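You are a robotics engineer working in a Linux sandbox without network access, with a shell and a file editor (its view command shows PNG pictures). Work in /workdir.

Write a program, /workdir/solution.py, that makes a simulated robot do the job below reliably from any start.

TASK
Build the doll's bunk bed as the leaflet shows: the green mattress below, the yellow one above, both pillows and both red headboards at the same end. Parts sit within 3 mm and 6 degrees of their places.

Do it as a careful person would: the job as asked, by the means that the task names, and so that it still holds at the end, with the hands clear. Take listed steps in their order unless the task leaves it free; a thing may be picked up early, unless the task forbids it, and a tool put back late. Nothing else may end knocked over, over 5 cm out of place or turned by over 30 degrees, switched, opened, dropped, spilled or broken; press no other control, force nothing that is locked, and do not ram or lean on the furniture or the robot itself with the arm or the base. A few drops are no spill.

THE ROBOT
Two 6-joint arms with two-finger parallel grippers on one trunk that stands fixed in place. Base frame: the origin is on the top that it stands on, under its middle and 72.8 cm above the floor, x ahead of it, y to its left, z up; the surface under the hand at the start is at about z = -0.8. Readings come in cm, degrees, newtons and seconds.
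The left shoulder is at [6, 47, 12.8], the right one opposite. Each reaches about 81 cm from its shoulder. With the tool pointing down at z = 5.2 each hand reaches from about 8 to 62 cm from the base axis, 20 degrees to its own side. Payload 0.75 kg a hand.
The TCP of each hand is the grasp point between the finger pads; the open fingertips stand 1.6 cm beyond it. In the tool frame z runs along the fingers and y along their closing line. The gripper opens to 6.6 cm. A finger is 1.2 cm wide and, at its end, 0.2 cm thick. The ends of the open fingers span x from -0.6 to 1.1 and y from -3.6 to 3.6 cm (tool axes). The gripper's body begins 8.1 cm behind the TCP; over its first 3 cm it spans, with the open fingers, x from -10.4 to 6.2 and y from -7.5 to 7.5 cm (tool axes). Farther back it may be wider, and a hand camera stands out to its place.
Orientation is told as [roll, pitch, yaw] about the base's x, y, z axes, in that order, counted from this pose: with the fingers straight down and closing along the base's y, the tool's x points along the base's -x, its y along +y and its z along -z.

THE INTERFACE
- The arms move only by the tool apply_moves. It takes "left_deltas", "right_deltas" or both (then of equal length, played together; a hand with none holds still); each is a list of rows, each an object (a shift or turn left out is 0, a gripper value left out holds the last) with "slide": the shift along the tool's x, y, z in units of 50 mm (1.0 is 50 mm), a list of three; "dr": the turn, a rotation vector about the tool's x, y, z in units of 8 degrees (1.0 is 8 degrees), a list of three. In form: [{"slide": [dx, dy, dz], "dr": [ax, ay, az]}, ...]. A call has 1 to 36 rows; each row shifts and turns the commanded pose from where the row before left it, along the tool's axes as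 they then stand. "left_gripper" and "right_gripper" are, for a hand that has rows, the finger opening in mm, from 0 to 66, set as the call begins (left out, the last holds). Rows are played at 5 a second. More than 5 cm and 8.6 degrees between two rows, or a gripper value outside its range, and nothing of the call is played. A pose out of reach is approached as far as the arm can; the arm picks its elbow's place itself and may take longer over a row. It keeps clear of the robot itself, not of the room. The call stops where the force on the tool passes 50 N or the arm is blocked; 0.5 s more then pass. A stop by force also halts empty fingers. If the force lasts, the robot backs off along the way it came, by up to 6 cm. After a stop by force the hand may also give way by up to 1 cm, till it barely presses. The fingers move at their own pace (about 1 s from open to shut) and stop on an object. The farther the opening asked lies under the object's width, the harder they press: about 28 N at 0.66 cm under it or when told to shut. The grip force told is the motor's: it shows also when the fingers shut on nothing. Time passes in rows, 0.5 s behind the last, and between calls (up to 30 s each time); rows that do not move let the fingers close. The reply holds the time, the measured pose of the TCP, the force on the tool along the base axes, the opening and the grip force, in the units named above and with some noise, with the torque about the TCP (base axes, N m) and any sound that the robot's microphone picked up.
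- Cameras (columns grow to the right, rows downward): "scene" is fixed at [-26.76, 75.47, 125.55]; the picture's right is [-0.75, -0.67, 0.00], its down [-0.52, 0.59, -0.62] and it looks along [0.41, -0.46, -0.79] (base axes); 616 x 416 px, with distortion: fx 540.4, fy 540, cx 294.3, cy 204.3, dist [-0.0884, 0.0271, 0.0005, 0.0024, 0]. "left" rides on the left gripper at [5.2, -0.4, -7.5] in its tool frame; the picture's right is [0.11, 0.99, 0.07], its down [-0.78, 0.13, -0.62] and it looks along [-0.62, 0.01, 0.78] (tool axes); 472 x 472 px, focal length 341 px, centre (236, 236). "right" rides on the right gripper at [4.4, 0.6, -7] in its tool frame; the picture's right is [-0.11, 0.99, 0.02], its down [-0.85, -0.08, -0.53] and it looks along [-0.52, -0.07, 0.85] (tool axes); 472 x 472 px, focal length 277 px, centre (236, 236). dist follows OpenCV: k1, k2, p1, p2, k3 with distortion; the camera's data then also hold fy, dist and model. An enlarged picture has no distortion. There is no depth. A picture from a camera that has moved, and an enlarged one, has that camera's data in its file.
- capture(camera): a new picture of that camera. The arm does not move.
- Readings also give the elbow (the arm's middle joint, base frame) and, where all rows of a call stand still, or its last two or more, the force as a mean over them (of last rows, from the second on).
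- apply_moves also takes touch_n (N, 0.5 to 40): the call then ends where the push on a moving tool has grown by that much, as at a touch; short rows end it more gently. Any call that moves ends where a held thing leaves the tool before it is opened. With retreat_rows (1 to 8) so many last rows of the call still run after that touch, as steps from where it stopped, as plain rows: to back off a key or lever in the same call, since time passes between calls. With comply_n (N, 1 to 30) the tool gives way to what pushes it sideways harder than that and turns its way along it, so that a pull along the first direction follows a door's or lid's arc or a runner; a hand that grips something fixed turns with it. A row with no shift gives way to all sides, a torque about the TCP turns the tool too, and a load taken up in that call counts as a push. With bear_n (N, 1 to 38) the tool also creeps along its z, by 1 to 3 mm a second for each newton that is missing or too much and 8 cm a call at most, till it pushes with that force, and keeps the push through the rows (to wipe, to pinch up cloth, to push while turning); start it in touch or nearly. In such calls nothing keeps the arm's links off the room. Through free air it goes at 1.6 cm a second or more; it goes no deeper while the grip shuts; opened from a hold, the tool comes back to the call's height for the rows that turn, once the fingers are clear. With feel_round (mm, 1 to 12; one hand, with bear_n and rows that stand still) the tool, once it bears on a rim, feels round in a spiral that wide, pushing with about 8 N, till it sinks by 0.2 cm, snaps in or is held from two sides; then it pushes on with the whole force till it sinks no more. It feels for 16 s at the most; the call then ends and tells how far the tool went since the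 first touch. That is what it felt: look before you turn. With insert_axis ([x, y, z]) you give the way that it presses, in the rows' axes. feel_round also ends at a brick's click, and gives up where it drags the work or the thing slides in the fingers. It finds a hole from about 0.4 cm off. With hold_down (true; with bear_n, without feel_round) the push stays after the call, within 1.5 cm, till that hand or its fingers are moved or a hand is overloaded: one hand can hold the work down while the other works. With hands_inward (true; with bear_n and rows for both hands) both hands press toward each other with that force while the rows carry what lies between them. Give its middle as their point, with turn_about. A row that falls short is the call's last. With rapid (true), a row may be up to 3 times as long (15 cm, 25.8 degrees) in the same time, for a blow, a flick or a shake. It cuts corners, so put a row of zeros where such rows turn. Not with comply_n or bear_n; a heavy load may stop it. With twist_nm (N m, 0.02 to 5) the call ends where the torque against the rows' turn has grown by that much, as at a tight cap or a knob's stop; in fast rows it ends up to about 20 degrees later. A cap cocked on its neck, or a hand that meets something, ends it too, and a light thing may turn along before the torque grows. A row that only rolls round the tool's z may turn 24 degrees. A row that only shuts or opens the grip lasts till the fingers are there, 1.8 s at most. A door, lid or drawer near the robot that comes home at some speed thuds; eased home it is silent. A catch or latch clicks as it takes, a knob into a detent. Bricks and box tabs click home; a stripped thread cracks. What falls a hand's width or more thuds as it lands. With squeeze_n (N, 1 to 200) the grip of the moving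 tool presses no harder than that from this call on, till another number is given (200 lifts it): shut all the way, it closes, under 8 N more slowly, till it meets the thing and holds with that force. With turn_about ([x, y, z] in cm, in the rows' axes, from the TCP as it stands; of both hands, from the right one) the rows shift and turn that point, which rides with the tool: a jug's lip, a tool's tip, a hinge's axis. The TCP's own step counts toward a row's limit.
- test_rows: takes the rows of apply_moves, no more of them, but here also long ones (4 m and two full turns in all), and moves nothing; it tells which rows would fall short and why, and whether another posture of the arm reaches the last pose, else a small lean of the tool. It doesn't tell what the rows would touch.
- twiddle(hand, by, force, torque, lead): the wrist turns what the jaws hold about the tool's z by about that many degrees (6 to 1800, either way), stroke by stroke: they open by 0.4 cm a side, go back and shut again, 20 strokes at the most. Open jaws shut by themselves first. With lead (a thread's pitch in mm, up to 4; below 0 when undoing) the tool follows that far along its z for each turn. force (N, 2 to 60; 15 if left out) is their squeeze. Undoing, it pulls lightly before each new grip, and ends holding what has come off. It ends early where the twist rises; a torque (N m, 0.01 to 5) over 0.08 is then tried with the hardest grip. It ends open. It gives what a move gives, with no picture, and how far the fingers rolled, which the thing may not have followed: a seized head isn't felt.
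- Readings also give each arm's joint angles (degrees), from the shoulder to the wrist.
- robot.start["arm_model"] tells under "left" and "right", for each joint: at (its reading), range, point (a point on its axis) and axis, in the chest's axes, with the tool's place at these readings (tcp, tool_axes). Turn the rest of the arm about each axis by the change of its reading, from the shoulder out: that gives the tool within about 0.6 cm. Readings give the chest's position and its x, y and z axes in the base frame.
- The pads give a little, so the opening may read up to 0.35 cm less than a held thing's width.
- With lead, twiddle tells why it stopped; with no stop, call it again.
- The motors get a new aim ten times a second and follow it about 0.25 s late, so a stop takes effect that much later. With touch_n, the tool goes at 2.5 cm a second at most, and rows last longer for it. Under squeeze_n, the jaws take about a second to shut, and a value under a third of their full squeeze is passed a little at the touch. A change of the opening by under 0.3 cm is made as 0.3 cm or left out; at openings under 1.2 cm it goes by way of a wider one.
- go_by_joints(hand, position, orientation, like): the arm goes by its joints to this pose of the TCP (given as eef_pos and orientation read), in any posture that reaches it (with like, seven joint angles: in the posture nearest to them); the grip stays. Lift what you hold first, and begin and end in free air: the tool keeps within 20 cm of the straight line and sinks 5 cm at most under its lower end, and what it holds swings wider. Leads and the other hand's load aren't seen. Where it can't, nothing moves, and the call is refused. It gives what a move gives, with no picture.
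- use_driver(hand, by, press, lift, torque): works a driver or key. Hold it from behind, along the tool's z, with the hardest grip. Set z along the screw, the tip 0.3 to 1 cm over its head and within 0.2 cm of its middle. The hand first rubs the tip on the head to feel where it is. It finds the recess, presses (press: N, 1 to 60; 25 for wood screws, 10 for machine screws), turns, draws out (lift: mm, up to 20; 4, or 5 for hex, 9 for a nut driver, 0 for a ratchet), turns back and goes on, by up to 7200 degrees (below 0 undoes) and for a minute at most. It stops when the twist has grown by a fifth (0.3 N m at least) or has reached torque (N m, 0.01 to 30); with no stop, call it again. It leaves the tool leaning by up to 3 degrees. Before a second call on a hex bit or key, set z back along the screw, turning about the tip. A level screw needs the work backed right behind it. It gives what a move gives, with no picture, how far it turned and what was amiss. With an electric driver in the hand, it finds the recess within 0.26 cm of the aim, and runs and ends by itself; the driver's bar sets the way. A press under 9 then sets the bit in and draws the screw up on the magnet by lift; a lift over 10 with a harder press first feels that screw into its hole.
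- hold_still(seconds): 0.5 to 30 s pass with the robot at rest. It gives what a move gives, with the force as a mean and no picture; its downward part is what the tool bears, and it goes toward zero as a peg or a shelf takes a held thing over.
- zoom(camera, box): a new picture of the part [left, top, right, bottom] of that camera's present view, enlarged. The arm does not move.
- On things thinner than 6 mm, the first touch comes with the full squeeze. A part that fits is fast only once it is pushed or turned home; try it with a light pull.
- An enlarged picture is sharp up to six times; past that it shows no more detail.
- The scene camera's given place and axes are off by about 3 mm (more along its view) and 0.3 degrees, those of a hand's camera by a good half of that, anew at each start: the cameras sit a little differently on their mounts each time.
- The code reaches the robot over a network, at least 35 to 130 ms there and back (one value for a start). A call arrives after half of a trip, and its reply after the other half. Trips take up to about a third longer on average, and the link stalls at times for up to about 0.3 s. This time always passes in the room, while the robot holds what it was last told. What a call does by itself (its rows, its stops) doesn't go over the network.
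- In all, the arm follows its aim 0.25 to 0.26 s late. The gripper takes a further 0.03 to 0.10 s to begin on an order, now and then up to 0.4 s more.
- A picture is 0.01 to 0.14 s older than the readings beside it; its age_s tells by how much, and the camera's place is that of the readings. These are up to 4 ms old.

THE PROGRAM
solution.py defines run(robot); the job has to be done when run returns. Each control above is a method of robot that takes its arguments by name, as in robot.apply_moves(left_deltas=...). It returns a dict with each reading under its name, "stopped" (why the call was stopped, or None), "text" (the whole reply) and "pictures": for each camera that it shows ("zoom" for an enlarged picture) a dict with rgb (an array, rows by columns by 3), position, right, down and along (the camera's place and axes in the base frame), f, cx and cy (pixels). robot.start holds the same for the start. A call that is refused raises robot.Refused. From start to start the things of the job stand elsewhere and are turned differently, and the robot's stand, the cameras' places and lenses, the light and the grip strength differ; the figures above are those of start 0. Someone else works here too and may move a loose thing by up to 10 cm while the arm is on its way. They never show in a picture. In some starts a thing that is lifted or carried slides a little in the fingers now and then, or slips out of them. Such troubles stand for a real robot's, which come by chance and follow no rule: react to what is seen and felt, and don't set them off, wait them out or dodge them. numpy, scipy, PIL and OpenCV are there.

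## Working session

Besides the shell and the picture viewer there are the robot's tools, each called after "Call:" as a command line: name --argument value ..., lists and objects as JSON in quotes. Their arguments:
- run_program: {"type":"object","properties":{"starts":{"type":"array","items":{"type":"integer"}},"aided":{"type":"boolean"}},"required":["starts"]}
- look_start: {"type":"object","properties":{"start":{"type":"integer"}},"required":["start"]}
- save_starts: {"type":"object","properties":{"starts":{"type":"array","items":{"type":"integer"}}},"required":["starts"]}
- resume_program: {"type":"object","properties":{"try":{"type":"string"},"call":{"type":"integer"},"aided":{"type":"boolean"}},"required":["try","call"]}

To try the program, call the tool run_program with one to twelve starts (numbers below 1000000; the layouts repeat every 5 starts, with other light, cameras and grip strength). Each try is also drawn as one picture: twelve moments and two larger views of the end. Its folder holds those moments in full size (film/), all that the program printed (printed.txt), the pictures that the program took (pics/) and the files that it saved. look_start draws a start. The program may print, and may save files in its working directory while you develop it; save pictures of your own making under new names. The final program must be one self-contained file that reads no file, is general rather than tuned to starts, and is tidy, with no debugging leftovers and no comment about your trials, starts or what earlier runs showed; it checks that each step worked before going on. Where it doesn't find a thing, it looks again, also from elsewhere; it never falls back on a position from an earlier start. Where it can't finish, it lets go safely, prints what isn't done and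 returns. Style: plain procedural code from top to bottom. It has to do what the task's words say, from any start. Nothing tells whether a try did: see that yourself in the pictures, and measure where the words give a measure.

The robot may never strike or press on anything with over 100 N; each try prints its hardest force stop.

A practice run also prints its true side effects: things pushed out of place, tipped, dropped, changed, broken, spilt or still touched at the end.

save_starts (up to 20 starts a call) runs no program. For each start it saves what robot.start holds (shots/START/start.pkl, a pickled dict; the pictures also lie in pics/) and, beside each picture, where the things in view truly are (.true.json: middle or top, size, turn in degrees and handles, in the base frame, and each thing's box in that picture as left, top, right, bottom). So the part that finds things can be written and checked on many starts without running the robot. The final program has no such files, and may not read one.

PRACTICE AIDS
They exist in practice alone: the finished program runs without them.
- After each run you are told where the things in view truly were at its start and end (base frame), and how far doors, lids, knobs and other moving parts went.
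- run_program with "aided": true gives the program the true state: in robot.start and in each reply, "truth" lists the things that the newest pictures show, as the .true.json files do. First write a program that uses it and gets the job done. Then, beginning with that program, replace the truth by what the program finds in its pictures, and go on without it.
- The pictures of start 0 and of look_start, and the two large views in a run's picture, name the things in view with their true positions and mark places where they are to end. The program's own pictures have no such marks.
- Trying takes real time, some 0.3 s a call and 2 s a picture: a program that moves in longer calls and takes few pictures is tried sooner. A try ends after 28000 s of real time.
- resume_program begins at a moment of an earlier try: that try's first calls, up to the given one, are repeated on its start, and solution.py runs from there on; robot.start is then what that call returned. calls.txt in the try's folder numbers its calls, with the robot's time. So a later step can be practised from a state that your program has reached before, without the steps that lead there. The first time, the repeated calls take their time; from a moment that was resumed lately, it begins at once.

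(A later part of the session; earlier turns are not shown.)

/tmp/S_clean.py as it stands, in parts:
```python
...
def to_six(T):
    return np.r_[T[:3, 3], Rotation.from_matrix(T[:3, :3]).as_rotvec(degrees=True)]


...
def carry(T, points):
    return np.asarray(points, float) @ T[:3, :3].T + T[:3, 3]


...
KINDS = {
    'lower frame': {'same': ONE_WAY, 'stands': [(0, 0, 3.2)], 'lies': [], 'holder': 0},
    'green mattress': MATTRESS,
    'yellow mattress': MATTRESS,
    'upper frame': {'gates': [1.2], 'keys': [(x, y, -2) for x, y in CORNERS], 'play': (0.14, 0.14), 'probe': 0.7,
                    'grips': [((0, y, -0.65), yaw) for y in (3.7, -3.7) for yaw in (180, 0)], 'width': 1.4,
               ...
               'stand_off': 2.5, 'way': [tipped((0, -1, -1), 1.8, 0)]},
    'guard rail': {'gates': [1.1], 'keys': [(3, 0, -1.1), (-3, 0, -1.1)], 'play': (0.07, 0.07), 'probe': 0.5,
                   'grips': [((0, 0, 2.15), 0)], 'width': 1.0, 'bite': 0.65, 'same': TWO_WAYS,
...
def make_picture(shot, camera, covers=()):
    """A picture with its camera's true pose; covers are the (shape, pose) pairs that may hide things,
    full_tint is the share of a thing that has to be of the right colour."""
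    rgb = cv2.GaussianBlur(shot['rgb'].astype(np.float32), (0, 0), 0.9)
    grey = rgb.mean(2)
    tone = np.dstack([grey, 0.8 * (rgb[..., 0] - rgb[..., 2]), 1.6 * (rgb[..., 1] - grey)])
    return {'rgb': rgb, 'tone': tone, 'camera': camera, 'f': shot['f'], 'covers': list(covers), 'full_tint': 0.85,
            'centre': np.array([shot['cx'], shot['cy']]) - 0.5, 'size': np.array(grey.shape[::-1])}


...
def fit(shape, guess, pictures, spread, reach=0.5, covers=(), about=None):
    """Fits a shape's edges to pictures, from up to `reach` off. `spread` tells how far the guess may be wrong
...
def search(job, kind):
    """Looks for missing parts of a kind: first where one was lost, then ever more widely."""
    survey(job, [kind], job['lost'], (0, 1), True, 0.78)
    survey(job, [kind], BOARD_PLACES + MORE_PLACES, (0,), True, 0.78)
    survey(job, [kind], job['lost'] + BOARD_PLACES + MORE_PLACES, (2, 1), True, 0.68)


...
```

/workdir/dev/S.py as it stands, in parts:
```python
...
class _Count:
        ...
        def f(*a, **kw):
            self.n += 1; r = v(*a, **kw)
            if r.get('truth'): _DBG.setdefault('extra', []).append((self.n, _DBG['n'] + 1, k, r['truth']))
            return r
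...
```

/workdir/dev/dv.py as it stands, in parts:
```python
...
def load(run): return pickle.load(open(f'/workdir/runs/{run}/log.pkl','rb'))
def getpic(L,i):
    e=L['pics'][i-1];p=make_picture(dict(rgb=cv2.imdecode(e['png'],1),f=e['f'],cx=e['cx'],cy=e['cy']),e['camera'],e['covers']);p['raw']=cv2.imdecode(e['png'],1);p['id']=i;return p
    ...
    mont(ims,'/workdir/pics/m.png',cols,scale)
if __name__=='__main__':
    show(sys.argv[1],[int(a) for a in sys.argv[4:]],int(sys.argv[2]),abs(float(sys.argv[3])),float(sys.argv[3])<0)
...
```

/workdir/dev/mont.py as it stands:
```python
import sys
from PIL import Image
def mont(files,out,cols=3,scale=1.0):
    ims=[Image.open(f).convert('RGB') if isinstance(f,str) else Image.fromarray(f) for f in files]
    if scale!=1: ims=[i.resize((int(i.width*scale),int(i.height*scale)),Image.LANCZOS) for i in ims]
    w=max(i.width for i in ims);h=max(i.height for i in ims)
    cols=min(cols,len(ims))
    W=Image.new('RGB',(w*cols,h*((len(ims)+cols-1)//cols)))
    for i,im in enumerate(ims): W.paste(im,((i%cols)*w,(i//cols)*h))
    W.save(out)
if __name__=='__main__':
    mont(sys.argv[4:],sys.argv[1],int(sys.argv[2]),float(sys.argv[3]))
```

View /workdir/pics/m2.png

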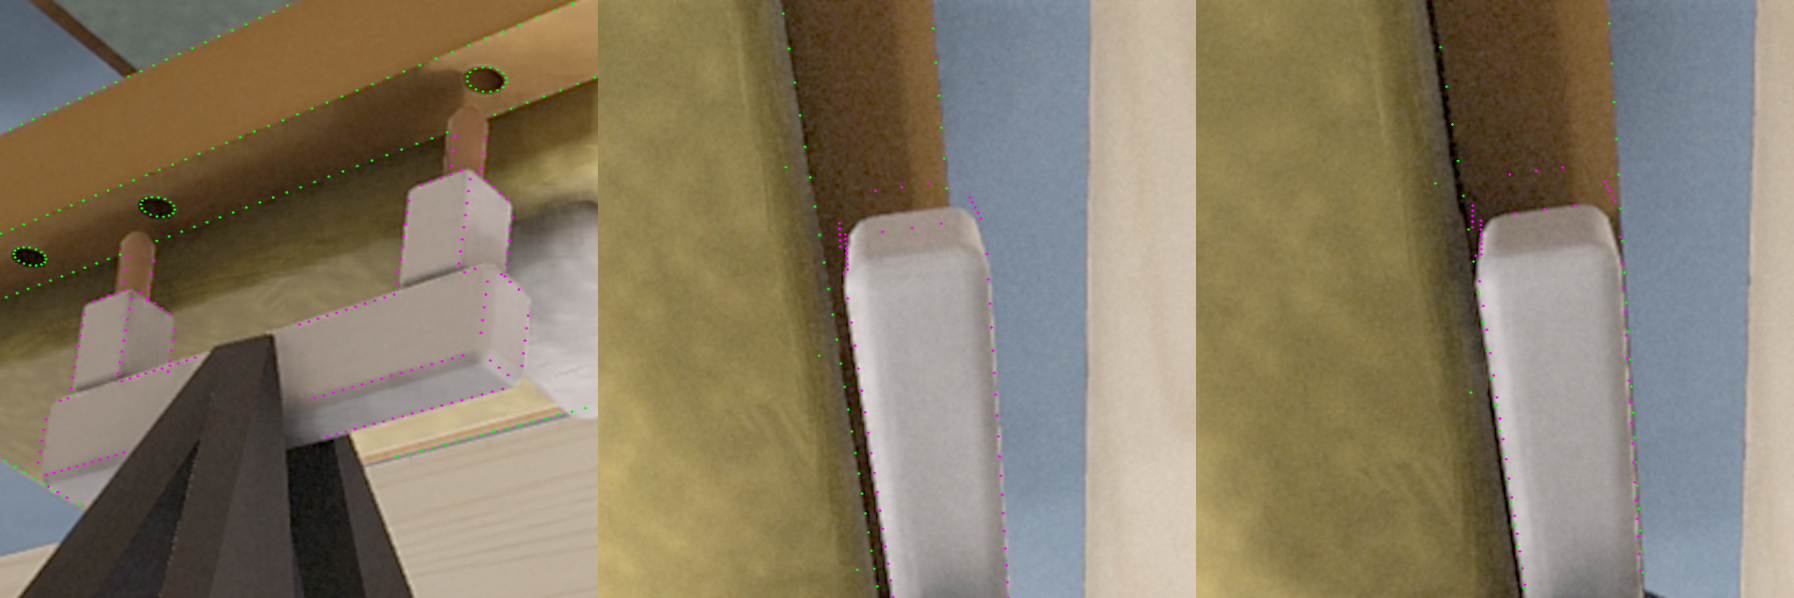

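View /workdir/pics/m.png

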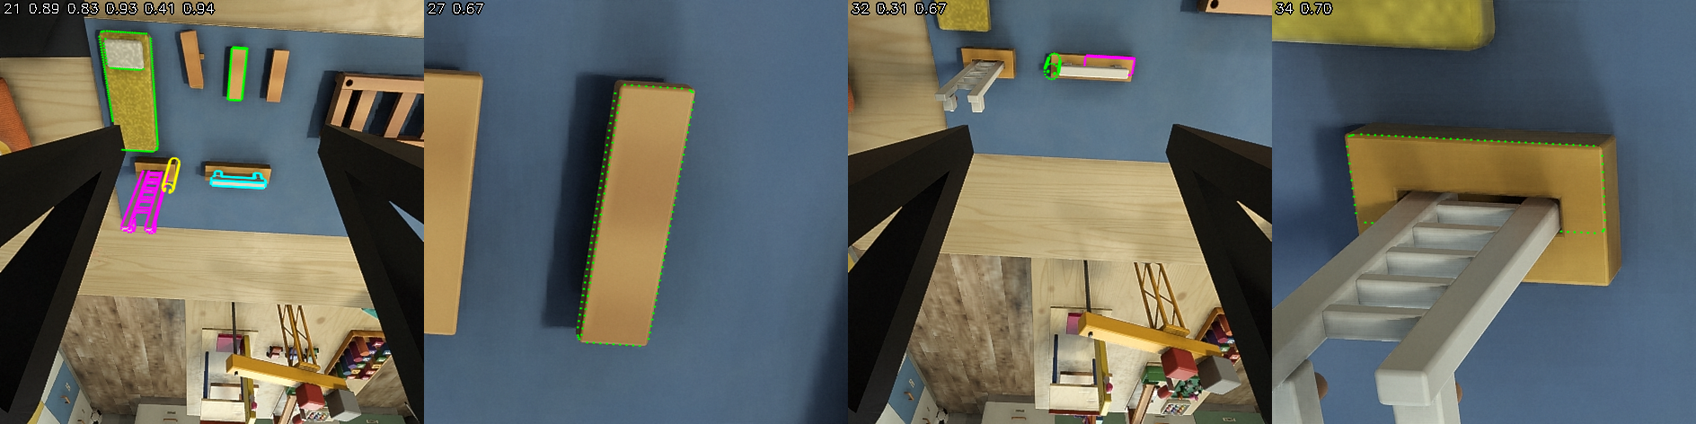

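```bash
cd /workdir && cat > dev/seatcases.py <<'EOF'
# collects seated-state picture sets (in-grip and after release) -> /tmp/seatcases.pkl
from dv import *
import re,glob
out=[]
for d in sorted(glob.glob('/workdir/runs/02[579]_*')+glob.glob('/workdir/runs/03[6-9]_*')):
    run=d.split('/')[-1]; L=None; kind=None; prev=None; pecks=0
    for l in open(d+'/log.txt'):
        m=re.search(r"STEP \('([^']*)'",l)
        if m: pecks=0 if m[1]!=kind else pecks; kind=m[1]
        if 'ease False' in l: pecks+=1
        m=re.search(r"meas True \S+ #(\d+)",l)
        if m: prev=int(m[1])
        m=re.search(r"SEAT .* True #(\d+)",l)
        if m and kind in('guard rail','ladder'):
            L=L or load(run)
            for tag,i in (('held',prev),('free',int(m[1]))): out.append(dict(run=run,kind=kind,tag=tag,pecks=pecks,size=L['job']['size'],pics=L['pics'][i-1:i+3]))
pickle.dump(out,open('/tmp/seatcases.pkl','wb')); print(len(out))
EOF
cat > dev/seateval.py <<'EOF'
from dv import *
C=pickle.load(open('/tmp/seatcases.pkl','rb'))
def ev(c,inner=None,spread=None,nobias=False,joint=False,mod=None):
    near,far,_,wide=[getpic(c,i) for i in (1,2,3,4)]; near['full_tint']=.45
    reg=c['pics'][0]['fits'][0]; part=c['pics'][0]['fits'][-1]; frame=c['pics'][1]['fits'][1]['guess']; seat=reg['about']
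    far['camera']=c['pics'][1]['fits'][-1]['camera']; shape=dict(reg['shape'])
    if inner:
        e=shape['edges']/c['size']; shape['edges']=shape['edges'][(np.abs(e[:,0])>7.6)|(np.abs(e[:,1])>3.1)]
    T,s=fit(shape,frame if nobias else reg['guess'],[near,wide],spread or reg['spread'],reg['reach'],reg['covers'],seat)
    ch=frame@inv(T if s>.5 else reg['guess']); near['camera']=ch@near['camera']; near['covers']=[(a,ch@b) for a,b in near['covers']]
    sh=mod(c) if mod else part['shape']
    P,s2=fit(sh,part['guess'],[near,far],part['spread'],part['reach'],part['covers'],part['about'])
    o=min((inv(seat)@P@a for a in KINDS[c['kind']]['same']),key=lambda T:norm(to_six(T)[3:]))
    keys=np.multiply(KINDS[c['kind']]['keys'],c['size'])
    return np.r_[(carry(o,keys)-keys).mean(0),to_six(o)[3:],s,s2]
def report(name,show=False,**k):
    for kind in('guard rail','ladder'):
        cs=[c for c in C if c['kind']==kind and c['tag']=='held']; R=np.array([ev(c,**k) for c in cs])
        print(name,kind[:3],'mean',R.mean(0),'sd',R.std(0)[:6],'max',np.abs(R[:,:2]).max(0))
        if show:
            for c,r in zip(cs,R):
                if c['pecks']: print('   ',c['run'],c['pecks'],r)
if __name__=='__main__':
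    np.set_printoptions(precision=3)
    report('old',True); report('inner',True,inner=True)
EOF
cd dev; python3 seatcases.py; python3 seateval.py
```

```text
86
old gua mean [-0.067 -0.003 -0.011  0.085  0.517 -0.108  0.6    0.695] sd [0.283 0.072 0.079 0.29  2.626 0.483] max [0.966 0.141]
    025_start10 15 [-0.01  -0.137 -0.039 -0.196 -0.028  0.02   0.807  0.681]
    025_start3 1 [-0.035 -0.023 -0.065 -0.206 -0.488  0.101  0.885  0.724]
    027_start45 2 [-0.04  -0.001 -0.055  0.498  0.017 -0.182  0.785  0.749]
    036_start51 24 [-0.026 -0.074 -0.013  0.072  0.241 -0.278  0.863  0.7  ]
    036_start58 1 [-0.01  -0.101 -0.079  0.054 -0.221 -0.084  0.864  0.697]
old lad mean [ 0.038 -0.003  0.028  1.776 -0.273  0.046  0.8    0.834] sd [0.048 0.051 0.028 0.205 0.228 0.164] max [0.126 0.133]
inner gua mean [-0.073 -0.009 -0.015  0.115  0.557 -0.134  0.713  0.696] sd [0.283 0.077 0.083 0.283 2.612 0.477] max [0.966 0.142]
    025_start10 15 [-0.01  -0.137 -0.039 -0.196 -0.028  0.02   0.857  0.681]
    025_start3 1 [-0.034 -0.028 -0.058 -0.416 -0.511  0.118  0.901  0.739]
    027_start45 2 [-0.04  -0.001 -0.055  0.498  0.017 -0.182  0.876  0.749]
    036_start51 24 [-0.035 -0.071 -0.028  0.268  0.441 -0.355  0.934  0.702]
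    036_start58 1 [-0.01  -0.101 -0.079  0.057 -0.222 -0.082  0.896  0.697]
inner lad mean [ 0.036 -0.005  0.028  1.783 -0.276  0.042  0.845  0.833] sd [0.049 0.051 0.029 0.2   0.226 0.165] max [0.125 0.139]
```

```bash
cd /workdir/dev && python3 - <<'EOF'
s=open('seateval.py').read()
s=s.replace("reg=c['pics'][0]['fits'][0]; part=c['pics'][0]['fits'][-1];","F=c['pics'][0]['fits']; reg=max((f for f in F if len(f['shape']['holes'])),key=lambda f:f['score']); part=max((f for f in F if not len(f['shape']['holes'])),key=lambda f:f['score']);")
open('seateval.py','w').write(s)
EOF
cat > a.py <<'EOF'
from seateval import *
for c in C:
    if c['kind']=='guard rail' and c['tag']=='held':
        near=getpic(c,1); seat=c['pics'][0]['fits'][0]['about']
        print(c['run'][:3],c['run'][9:],c['pecks'],(inv(seat)@near['camera'])[:3,3].round(1),ev(c)[[0,1,2,6,7]],ev(c,inner=True)[[0,1,2,6,7]])
EOF
python3 a.py
```

```text
025 10 15 [-4.8 -0.7  9.6] [-0.01 -0.14 -0.04  0.81  0.68] [-0.01 -0.14 -0.04  0.86  0.68]
025 3 1 [-5.  -0.1  9.9] [-0.04 -0.02 -0.06  0.89  0.72] [-0.03 -0.03 -0.06  0.9   0.74]
025 6 0 [-4.7 -0.5  9.6] [-0.05  0.    0.01  0.64  0.77] [-0.12 -0.13 -0.12  0.86  0.74]
025 7 0 [-5.1  0.6  9.6] [ 0.1   0.06 -0.03  0.35  0.69] [ 0.1   0.06 -0.03  0.39  0.69]
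027 40 0 [-5.5  0.8  9.5] [ 0.07  0.03 -0.05  0.62  0.78] [ 0.07  0.03 -0.04  0.63  0.82]
027 41 0 [-4.8  0.5  9.4] [ 0.15 -0.05  0.07  0.29  0.66] [ 0.15 -0.05  0.07  0.35  0.66]
027 42 0 [-5.2  0.8  9.9] [0.04 0.14 0.07 0.63 0.79] [0.04 0.14 0.07 0.66 0.79]
027 44 0 [-6.3  0.6  9.5] [0.08 0.   0.05 0.56 0.76] [0.08 0.   0.05 0.75 0.76]
027 45 2 [-5.7 -0.6 10.1] [-0.04 -0.   -0.05  0.79  0.75] [-0.04 -0.   -0.05  0.88  0.75]
029 47 0 [-5.5  0.5 10.3] [0.05 0.09 0.06 0.68 0.69] [0.03 0.08 0.06 0.84 0.71]
029 48 0 [-5.9  0.2  9.8] [0.06 0.03 0.04 0.61 0.64] [0.03 0.   0.03 0.85 0.59]
029 49 0 [-5.5 -0.4  9.1] [0.08 0.11 0.03 0.57 0.79] [0.1  0.13 0.04 0.72 0.78]
029 50 0 [-5.6  0.7  9.8] [ 0.05  0.08 -0.02  0.61  0.8 ] [ 0.05  0.08 -0.02  0.75  0.8 ]
029 53 0 [-5.5  0.6 10.1] [ 0.04 -0.06  0.02  0.53  0.7 ] [ 0.04 -0.06  0.02  0.54  0.7 ]
036 51 24 [-5.1 -0.3  9.6] [-0.03 -0.07 -0.01  0.86  0.7 ] [-0.03 -0.07 -0.03  0.93  0.7 ]
036 52 0 [-5.3  0.2  9.8] [ 0.04 -0.02  0.09  0.6   0.71] [0.05 0.03 0.1  0.81 0.72]
036 54 0 [-6.3  0.5  9.4] [ 0.08 -0.08  0.06  0.66  0.73] [ 0.08 -0.08  0.06  0.7   0.73]
036 55 0 [-5.   0.2  9.8] [0.01 0.01 0.04 0.63 0.73] [0.01 0.01 0.04 0.91 0.74]
036 56 0 [-5.3  0.7 10.1] [ 0.06 -0.06  0.02  0.49  0.7 ] [ 0.05 -0.07  0.02  0.63  0.73]
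036 57 0 [-4.6  0.7  9.6] [-0.05  0.03 -0.03  0.13  0.72] [-0.05  0.03 -0.03  0.32  0.72]
036 58 1 [-4.6 -0.6  9.7] [-0.01 -0.1  -0.08  0.86  0.7 ] [-0.01 -0.1  -0.08  0.9   0.7 ]
036 59 0 [-5.8  0.8  9.6] [-0.    0.07  0.05  0.41  0.72] [-0.02  0.05  0.05  0.51  0.7 ]
```

```bash
cd /workdir && wc -l src/* && cat build.sh
```

```text
  228 src/a_base.py
  128 src/b_shapes.py
  259 src/c_vision.py
  183 src/d_1_space.py
  112 src/d_2_calib.py
  121 src/d_3_find.py
  389 src/d_4_work.py
 1420 total
#!/bin/bash
# build.sh [extra files]: concatenates src into solution.py
cd /workdir; cat src/a_base.py src/b_shapes.py src/c_vision.py src/d_*.py "$@" > solution.py; cp solution.py dev/S.py; python3 -m py_compile solution.py; rm -rf __pycache__
```

```bash
cd /workdir && cat src/a_base.py src/b_shapes.py
```

```text
"""Builds the doll's bunk bed in the leaflet's order. Lengths are in cm, angles in degrees."""
from itertools import product

import cv2
import numpy as np
from numpy.linalg import inv, norm
from scipy.spatial.transform import Rotation

# ---------------------------------------------------------------- poses


def pose(rotation, position):
    T = np.eye(4)
    T[:3, :3], T[:3, 3] = rotation, position
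    return T


def shift(x, y, z):
    return pose(np.eye(3), (x, y, z))


def turn(x, y, z):
    return pose(cv2.Rodrigues(np.radians([x, y, z]))[0], (0, 0, 0))


def from_six(six):
    return shift(*six[:3]) @ turn(*six[3:])


def to_six(T):
    return np.r_[T[:3, 3], Rotation.from_matrix(T[:3, :3]).as_rotvec(degrees=True)]


def tipped(pivot, x, y):
    return shift(*pivot) @ turn(x, y, 0) @ shift(*np.negative(pivot))


def carry(T, points):
    return np.asarray(points, float) @ T[:3, :3].T + T[:3, 3]


def unit(v):
    return v / np.maximum(norm(v, axis=-1, keepdims=True), 1e-12)


def heading(v):
    return np.degrees(np.arctan2(v[1], v[0]))


def raised(T, height):
    return shift(0, 0, height) @ T


# ---------------------------------------------------------------- arm model

SHOULDER = {'left': np.array([6, 47, 12.8]), 'right': np.array([6, -47, 12.8])}
UPPER_ARM, FOREARM, HAND_LENGTH = 30.594, 30.0, 19.98
JOINT_LOW = np.array([-150, -150, 18, -120, 15, -170])
JOINT_HIGH = np.array([150, -12, 150, 120, 119, 170])
# A joint's aim must lead it by SAG * load, plus FRICTION + LOAD_FRICTION * |load| along its way.
SAG = np.array([0, -0.81, -0.353, -1.548, -1.627, 0])
FRICTION = np.array([0.164, 0.395, 0.275, 0.116, 0.213, 0.184])
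LOAD_FRICTION = np.array([0, 0.388, 0.131, 0.88, 0, 0])
# Spread of an arm's errors: joint zeros, flex of shoulder and elbow, its foot, its camera's mount.
ERROR_SPREAD = np.array([3, 2, 2, 4, 4, 4, 0.6, 0.6, 0.3, 0.3, 0.3, 0.4, 0.4, 0.01,
                         0.2, 0.2, 0.25, 0.2, 0.2, 0.2])


def arm_links(side, q):
    """Frames of the upper arm, the forearm, the wrist and the tool."""
    upper = shift(*SHOULDER[side]) @ turn(0, 0, q[0]) @ turn(0, q[1], 0)
    fore = upper @ shift(UPPER_ARM, 0, 0) @ turn(0, q[2], 0)
    wrist = fore @ shift(FOREARM, 0, 0) @ turn(q[3], 0, 0) @ turn(0, q[4], 0)
    return upper, fore, wrist, wrist @ shift(HAND_LENGTH, 0, 0) @ turn(q[5], 0, 0) @ turn(0, 90, 0)


def forward(side, q):
    return arm_links(side, q)[3]


def inverse(side, T, least_bend=0):
    """The joints for a tool pose. Out of reach, the arm points at it with its elbow at `least_bend`."""
    wrist = T[:3, 3] - HAND_LENGTH * T[:3, 2] - SHOULDER[side]
    span = norm(wrist)
    bend = np.arccos(np.clip((span ** 2 - UPPER_ARM ** 2 - FOREARM ** 2) / (2 * UPPER_ARM * FOREARM),
                             -1, np.cos(np.radians(least_bend))))
    lift = -np.arcsin(wrist[2] / span) - np.arctan2(FOREARM * np.sin(bend), UPPER_ARM + FOREARM * np.cos(bend))
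    M = (turn(0, 0, heading(wrist)) @ turn(0, np.degrees(lift + bend), 0)).T @ T @ turn(0, -90, 0)
    return np.degrees([np.arctan2(wrist[1], wrist[0]), lift, bend, np.arctan2(M[1, 0], -M[2, 0]),
                       np.arccos(np.clip(M[0, 0], -1, 1)), np.arctan2(M[0, 1], M[0, 2])])


def joint_loads(side, q):
    """Gravity's moment about each joint, in kg m."""
    upper, fore, wrist, tool = arm_links(side, q)
    masses = [(1.214, fore[:3, 3]), (2.175, wrist[:3, 3]), (1.0, tool[:3, 3])]
    loads = np.zeros(6)
    for i, at, axis, first in ((1, upper, upper[:3, 1], 0), (2, fore, fore[:3, 1], 1),
                               (3, wrist, fore[:3, 0], 2), (4, wrist, wrist[:3, 1], 2)):
        lever = sum(mass * (place - at[:3, 3]) for mass, place in masses[first:])
        loads[i] = 0.01 * (axis[1] * lever[0] - axis[0] * lever[1])
    return loads


def arm_foot(side, errors):
    return shift(*SHOULDER[side]) @ from_six(errors[8:14]) @ shift(*-SHOULDER[side])


def joint_errors(errors, loads):
    return errors[:6] + np.r_[0, errors[6:8] * (loads[1:3] - (1.5, 0.9)), 0, 0, 0]


def true_tool(side, errors, q):
    """Where the tool really is when the motors read q."""
    return arm_foot(side, errors) @ forward(side, q + joint_errors(errors, joint_loads(side, q)))


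def tool_pose(arm):
    return true_tool(arm['side'], arm['errors'], arm['q'])


def camera_mount(arm):
    return arm['mount'] @ from_six(arm['errors'][14:])


def joints_for(arm, tool):
    q = inverse(arm['side'], inv(arm_foot(arm['side'], arm['errors'])) @ tool)
    return q - joint_errors(arm['errors'], joint_loads(arm['side'], q - arm['errors'][:6]))


def joint_room(arm, tool):
    """Degrees left to the nearest joint limit; below zero the pose is out of reach."""
    q = inverse(arm['side'], inv(arm_foot(arm['side'], arm['errors'])) @ tool) - arm['errors'][:6]
    return min((q - JOINT_LOW).min(), (JOINT_HIGH - q).min())


# ---------------------------------------------------------------- moving


def read_pose(reply, side):
    rotation = Rotation.from_euler('xyz', reply[side + '_orientation'], degrees=True).as_matrix()
    return pose(rotation @ np.diag([-1, 1, -1]), reply[side + '_eef_pos'])


def take_readings(job, reply):
    for side, arm in job['arms'].items():
        arm['q'] = inverse(side, read_pose(reply, side))
        arm['opening'], arm['squeeze'] = reply[side + '_opening'], reply[side + '_grasp_force']
    job['reply'] = reply.get('text', '')


def lead(side, q, sense):
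    """The joint aims that hold the arm at q while its joints turn in this sense."""
    loads = joint_loads(side, q)
    return q + SAG * loads + sense * (FRICTION + LOAD_FRICTION * np.abs(loads))


def resting_aim(arm):
    return forward(arm['side'], lead(arm['side'], arm['q'], 0))


def play(job, arm, aims, rest, opening=None, **grip):
    """Sends the arm's aim through these poses; False if it was refused, was stopped or fell short."""
    rows = []
    for aim in aims:
        step = to_six(inv(arm['aim']) @ aim)
        for left in range(int(max(norm(step[:3]) / 4.7, norm(step[3:]) / 8.2)) + 1, 0, -1):
            step = to_six(inv(arm['aim']) @ aim) / left
            slide, spin = np.round(step[:3] / 5, 3), np.round(step[3:] / 8, 3)
            rows.append({'slide': slide.tolist(), 'dr': spin.tolist()})
            arm['aim'] = arm['aim'] @ from_six(np.r_[slide * 5, spin * 8])
    rows += [{'slide': [0, 0, 0]}] * rest
    if opening is not None:
        grip[arm['side'] + '_gripper'] = float(np.clip(10 * opening, 0, 66))
    for first in range(0, len(rows), 36):
        try:
            reply = job['robot'].apply_moves(**{arm['side'] + '_deltas': rows[first:first + 36]}, **grip)
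        except job['robot'].Refused:
            reply = dict(job['robot'].hold_still(seconds=0.5), stopped='refused')
        take_readings(job, reply)
        if reply['stopped'] or 'out of reach' in reply['text']:
            arm['aim'] = resting_aim(arm)
            return False
    return True


def between(side, start, goal, share):
    """A pose on the way between two postures: the TCP goes straight, the wrist turns evenly."""
    line = (1 - share) * forward(side, start)[:3, 3] + share * forward(side, goal)[:3, 3]
    return pose(forward(side, start + share * (goal - start))[:3, :3], line)


def move(job, arm, *tools, pace=2.5, free=True, opening=None):
    """Takes the tool through these poses, at most `pace` cm a row. What it misses by in free air is learnt."""
    side, aims, last = arm['side'], [], arm['q']
    for tool in tools:
        start, goal = last, joints_for(arm, tool)
        way = norm(forward(side, goal)[:3, 3] - forward(side, start)[:3, 3])
        count = int(1.5 * max(way / pace, np.abs(goal - start).max() / 7.5)) + 2
        for t in np.arange(1, count + 1) / count:
            q = inverse(side, between(side, start, goal, t * t * (3 - 2 * t)), JOINT_LOW[2] - 3)
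            q = np.clip(q, JOINT_LOW - 3, JOINT_HIGH + 3)
            led = lead(side, q, np.clip((q - last) * count ** 2 / 0.05, -1, 1))
            aims.append(forward(side, led))
            last = q
    done = play(job, arm, aims, 2, opening)
    if done and free:
        miss = norm(to_six(inv(forward(side, last)) @ forward(side, arm['q'])) / np.repeat((0.3, 0.9), 3))
        arm['aim'] = forward(side, led + (0.9 - 0.7 / (1 + miss ** 2)) * (arm['q'] - last))
    return done


def sunk(arm, depth):
    """The joints after the shoulder alone has lowered the tool by so much."""
    return arm['q'] + (0, np.degrees(depth / norm(tool_pose(arm)[:2, 3] - SHOULDER[arm['side']][:2])), 0, 0, 0, 0)


def sink(job, arm, depth):
    """Lowers the tool by the shoulder. Friction holds the other joints, so it strays less than in a move."""
    goal = sunk(arm, depth)
    play(job, arm, [forward(arm['side'], lead(arm['side'], goal, np.sign(goal - arm['q'])))], 2)


def set_grip(job, arm, opening):
    if not play(job, arm, [], 5, opening):
        play(job, arm, [], 3, opening)


# ---------------------------------------------------------------- the parts
# A part's x points to the head end, its y to the bed's front (the rail with the small holes).
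# Boxes are (x0, x1, y0, y1, z0, z1, rounding), rods (x, y, radius, z0, z1), holes (x, y, z, radius).

CORNERS = [(x, y) for x in (-8.2, 8.2) for y in (-3.7, 3.7)]
POST_HEIGHT = 7.2
RING = np.array([(np.cos(a), np.sin(a), 0) for a in np.arange(16) * np.pi / 8])
RING_WAY = np.cross((0, 0, 1), RING)

# gates: heights over its seat at which it meets a narrow place. keys: the points that must pass there,
# play: their room along x and y, probe: how far it is pushed into a gate before it counts as stuck.
# grips (point, tool yaw), width, bite: how it is held. same: turns that leave it the same.
# stands, lies: (turn about x, turn about y, height over the board) as laid out, and after a fall.
# holder: how deep it stands in one. stand_off: it comes down this far in front of the bed.
# way: its poses from its seat as it goes in. The ladder's foot is held off the rails;
# a slat goes in edge first and slides up to the side of its pocket.
ONE_WAY, TWO_WAYS = [np.eye(4)], [np.eye(4), turn(0, 0, 180)]
MATTRESS = {'gates': [0.8], 'keys': [(7.3, 0, 0), (-7.3, 0, 0)], 'play': (0.2, 0.15), 'probe': 0,
            'grips': [((0.2, 0, 1.45), 180), ((0.2, 0, 1.45), 0)], 'width': 5.7, 'bite': 0.4, 'same': ONE_WAY,
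            'stands': [(0, 0, 0)], 'lies': [(0, 0, 0)], 'holder': 0}
KINDS = {
    'lower frame': {'same': ONE_WAY, 'stands': [(0, 0, 3.2)], 'lies': [], 'holder': 0},
    'green mattress': MATTRESS,
    'yellow mattress': MATTRESS,
    'upper frame': {'gates': [1.2], 'keys': [(x, y, -2) for x, y in CORNERS], 'play': (0.14, 0.14), 'probe': 0.7,
                    'grips': [((0, y, -0.65), yaw) for y in (3.7, -3.7) for yaw in (180, 0)], 'width': 1.4,
                    'bite': 0.65, 'same': ONE_WAY, 'stands': [(0, 0, 2)], 'lies': [(0, 0, 2)], 'holder': 0},
    'ladder': {'gates': [1.1], 'keys': [(1.3, -1.08, -1.1), (-1.3, -1.08, -1.1)], 'play': (0.07, 0.07), 'probe': 0.5,
               'grips': [((0, 0, 1.5), -90), ((0, 0, 1.5), 90)], 'width': 3.7, 'bite': 0.7, 'same': ONE_WAY,
               'stands': [(2.5, 0, 12.45), (-2.5, 0, 12.45)], 'lies': [(-90, 0, 0.3), (84, 0, 1.5)], 'holder': 2.3,
               'stand_off': 2.5, 'way': [tipped((0, -1, -1), 1.8, 0)]},
    'guard rail': {'gates': [1.1], 'keys': [(3, 0, -1.1), (-3, 0, -1.1)], 'play': (0.07, 0.07), 'probe': 0.5,
                   'grips': [((0, 0, 2.15), 0)], 'width': 1.0, 'bite': 0.65, 'same': TWO_WAYS,
                   'stands': [(0, 0, 1.6)], 'lies': [(90, 0, 0.5), (-90, 0, 0.5)], 'holder': 1.6},
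    'post': {'gates': [1.2], 'keys': [(0, 0, -4.7)], 'play': (0.12, 0.12), 'probe': 0,
             'grips': [((0, 0, 2.3), 0)], 'width': 1.4, 'bite': 1.2,
             'same': [turn(0, 0, yaw) @ turn(flip, 0, 0) for flip in (0, 180) for yaw in range(0, 360, 20)],
             'stands': [(0, 0, 5.2)], 'lies': [(0, 90, 0.7)], 'holder': 1.5},
    'slat': {'gates': [1.6, 0.65], 'keys': [(x, y, -0.4) for x in (-0.9, 0.9) for y in (-2.95, 2.95)],
             'play': (0.2, 0.07), 'probe': 0.5, 'grips': [((0, 0, 0.05), 90)], 'width': 1.8, 'bite': 0.3,
             'same': TWO_WAYS, 'stands': [(0, 0, 1.1), (0, 0, 0.4)], 'lies': [(0, 0, 0.4)], 'holder': 0,
             'way': [shift(x, 0, 0) @ tipped((-0.87, 0, -0.38), 0, -roll) for x, roll in ((0.25, 12), (-0.2, 12), (-0.12, 5))]}}

# The leaflet's steps: the part, the frame that takes it, and its place in that frame.
STEPS = ([('green mattress', 'lower frame', (0, 0, -0.8))]
         + [('post', 'lower frame', (x, y, POST_HEIGHT / 2)) for x, y in CORNERS]
         + [('upper frame', 'lower frame', (0, 0, POST_HEIGHT + 2))]
         + [('slat', 'upper frame', (x, 0, -1.2)) for x in (5, 0, -5)]
         + [('yellow mattress', 'upper frame', (0, 0, -0.8)), ('guard rail', 'upper frame', (2.6, 3.7, 0)),
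            ('ladder', 'upper frame', (-4.5, 4.78, 0))])


def box_distances(boxes, points):
    """Distance of each point from each box, negative inside."""
    out = np.maximum(boxes[:, 0:6:2] - points[:, None], points[:, None] - boxes[:, 1:6:2])
    return norm(np.maximum(out, 0), axis=2) + np.minimum(out.max(2), 0)


def spaced(low, high, step):
    count = max(int((high - low) / step), 1)
    return low + (np.arange(count) + 0.5) * (high - low) / count


def make_shape(size, boxes=(), rods=(), holes=(), curved=(), step=0.25, slack=0.035):
    """Samples edges and coloured spots. The boxes that stand for curved pieces give no edges."""
    solid = np.array([box for _, box in [*boxes, *curved]], float).reshape(-1, 7) * size
    edges, spots = [], []
    for i, (colour, _) in enumerate([*boxes, *curved]):
        rounding = solid[i, 6]
        low, high = solid[i, 0:6:2] + rounding, solid[i, 1:6:2] - rounding
        rest = np.delete(solid, i, 0)
        for k, sign_a, sign_b in product(range(3), (-1, 1), (-1, 1)):
            way, a, b = np.roll(np.eye(3), -k, 0) * [[1], [sign_a], [sign_b]]
            for along in spaced(low[k] + 0.05, high[k] - 0.05, step):
                core = np.where(way > 0, along, np.where(a + b > 0, high, low))
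                if i < len(boxes) and (box_distances(rest, core[None] + (a + b) * rounding) > 0.03).all():
                    edges.append(np.r_[core, way, a, b, rounding])
        for k, end in product(range(3), (0, 1)):
            grid = [[solid[i, 2 * k + end]] if j == k else spaced(low[j], high[j], 3 * step) for j in range(3)]
            spots += [(colour, spot) for spot in product(*grid)]
    for colour, rod in rods:
        x, y, radius, z0, z1 = np.array(rod) * size
        spots += [(colour, spot) for z in spaced(z0, z1, 0.7) for spot in (x, y, z) + RING[::2] * radius]
    points = np.array([spot for _, spot in spots])
    return {'boxes': solid, 'rods': np.array([rod for _, rod in rods]).reshape(-1, 5) * size,
            'holes': np.array(holes).reshape(-1, 4) * size, 'edges': np.array(edges).reshape(-1, 13),
            'spots': points, 'colours': np.array([colour for colour, _ in spots]),
            'middle': (points.min(0) + points.max(0)) / 2, 'slack': slack,
            'bounds': np.vstack([solid] + [size * np.array([x - r, x + r, y - r, y + r, z0, z1, 0])
                                           for _, (x, y, r, z0, z1) in rods])}


def make_shapes(size):
    def painted(colour, pieces):
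        return [(colour, piece) for piece in pieces]

    frame = painted('wood', [(-8.9, 8.9, 3, 4.4, -2, 0, 0.03), (-8.9, 8.9, -4.4, -3, -2, 0, 0.03),
                             (7.5, 8.9, -3, 3, -2, 0, 0.03), (-8.9, -7.5, -3, 3, -2, 0, 0.03)])
    frame += painted('red', [(7.8, 8.6, -2.7, 2.7, 0, 1.4, 0.03)])
    arch = painted('red', [(7.8, 8.6, -half, half, low, high, 0)
                           for half, low, high in ((2.7, 1.4, 2), (2.2, 2, 2.5), (1.4, 2.5, 2.8))])
    sockets = [(x, y, 0, 0.37) for x, y in CORNERS]
    base = painted('wood', [(x - 0.9, x + 0.9, -3, 3, -1.6, -0.8, 0.03) for x in (-5, 0, 5)])
    ledges = painted('wood', [(-7.5, 7.5, y, y + 0.6, -2, -1.63, 0.03) for y in (-3, 2.4)])
    ledges += painted('wood', [(x0, x1, y, y + 0.6, -1.63, -1.15, 0.03) for y in (-3, 2.4)
                               for x0, x1 in ((-7.5, -6), (-4, -1), (1, 4), (6, 7.5))])
    stiles = [(x - 0.45, x + 0.45, -0.31, 0.31, -12.15, 2.2, 0.1) for x in (-1.4, 1.4)]
    hooks = [(x - 0.45, x + 0.45, -1.54, -0.28, 0, 1.2, 0.08) for x in (-1.3, 1.3)]
    rungs = [(-1.3, 1.3, -0.26, 0.26, z - 0.27, z + 0.27, 0.1) for z in 2.19 * np.arange(5) - 10.17]
    shapes = {
        'lower frame': make_shape(size, frame + base, holes=sockets, curved=arch),
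        'upper frame': make_shape(size, frame + ledges, curved=arch,
                                  holes=sockets + [(x, 3.7, 0, 0.26) for x in (5.6, -0.4, -3.2, -5.8)]),
        'post': make_shape(size, rods=painted('wood', [(0, 0, 0.7, -3.6, 3.6), (0, 0, 0.34, 3.6, 4.7),
                                                       (0, 0, 0.34, -4.7, -3.6)])),
        'slat': make_shape(size, painted('wood', [(-0.9, 0.9, -2.95, 2.95, -0.4, 0.4, 0.06)]), step=0.15),
        'guard rail': make_shape(size, painted('white', [(-4, 4, -0.5, 0.5, 1.5, 2.8, 0.15),
                                                         (2.5, 3.5, -0.5, 0.5, 0, 1.6, 0.05),
                                                         (-3.5, -2.5, -0.5, 0.5, 0, 1.6, 0.05)]),
                                 painted('wood', [(x, 0, 0.2, -1.1, 0) for x in (-3, 3)]), step=0.15),
        'ladder': make_shape(size, painted('white', stiles + hooks + rungs),
                             painted('wood', [(x, -1.08, 0.21, -1.1, 0) for x in (-1.3, 1.3)]), step=0.2)}
    for colour in ('green', 'yellow'):
        shapes[colour + ' mattress'] = make_shape(size, [(colour, (-7.3, 7.3, -2.85, 2.85, 0, 1.95, 0.3)),
                                                         ('white', (3.7, 6.7, -2.2, 2.2, 1.6, 2.7, 0.25))], slack=0.1)
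    return shapes
```

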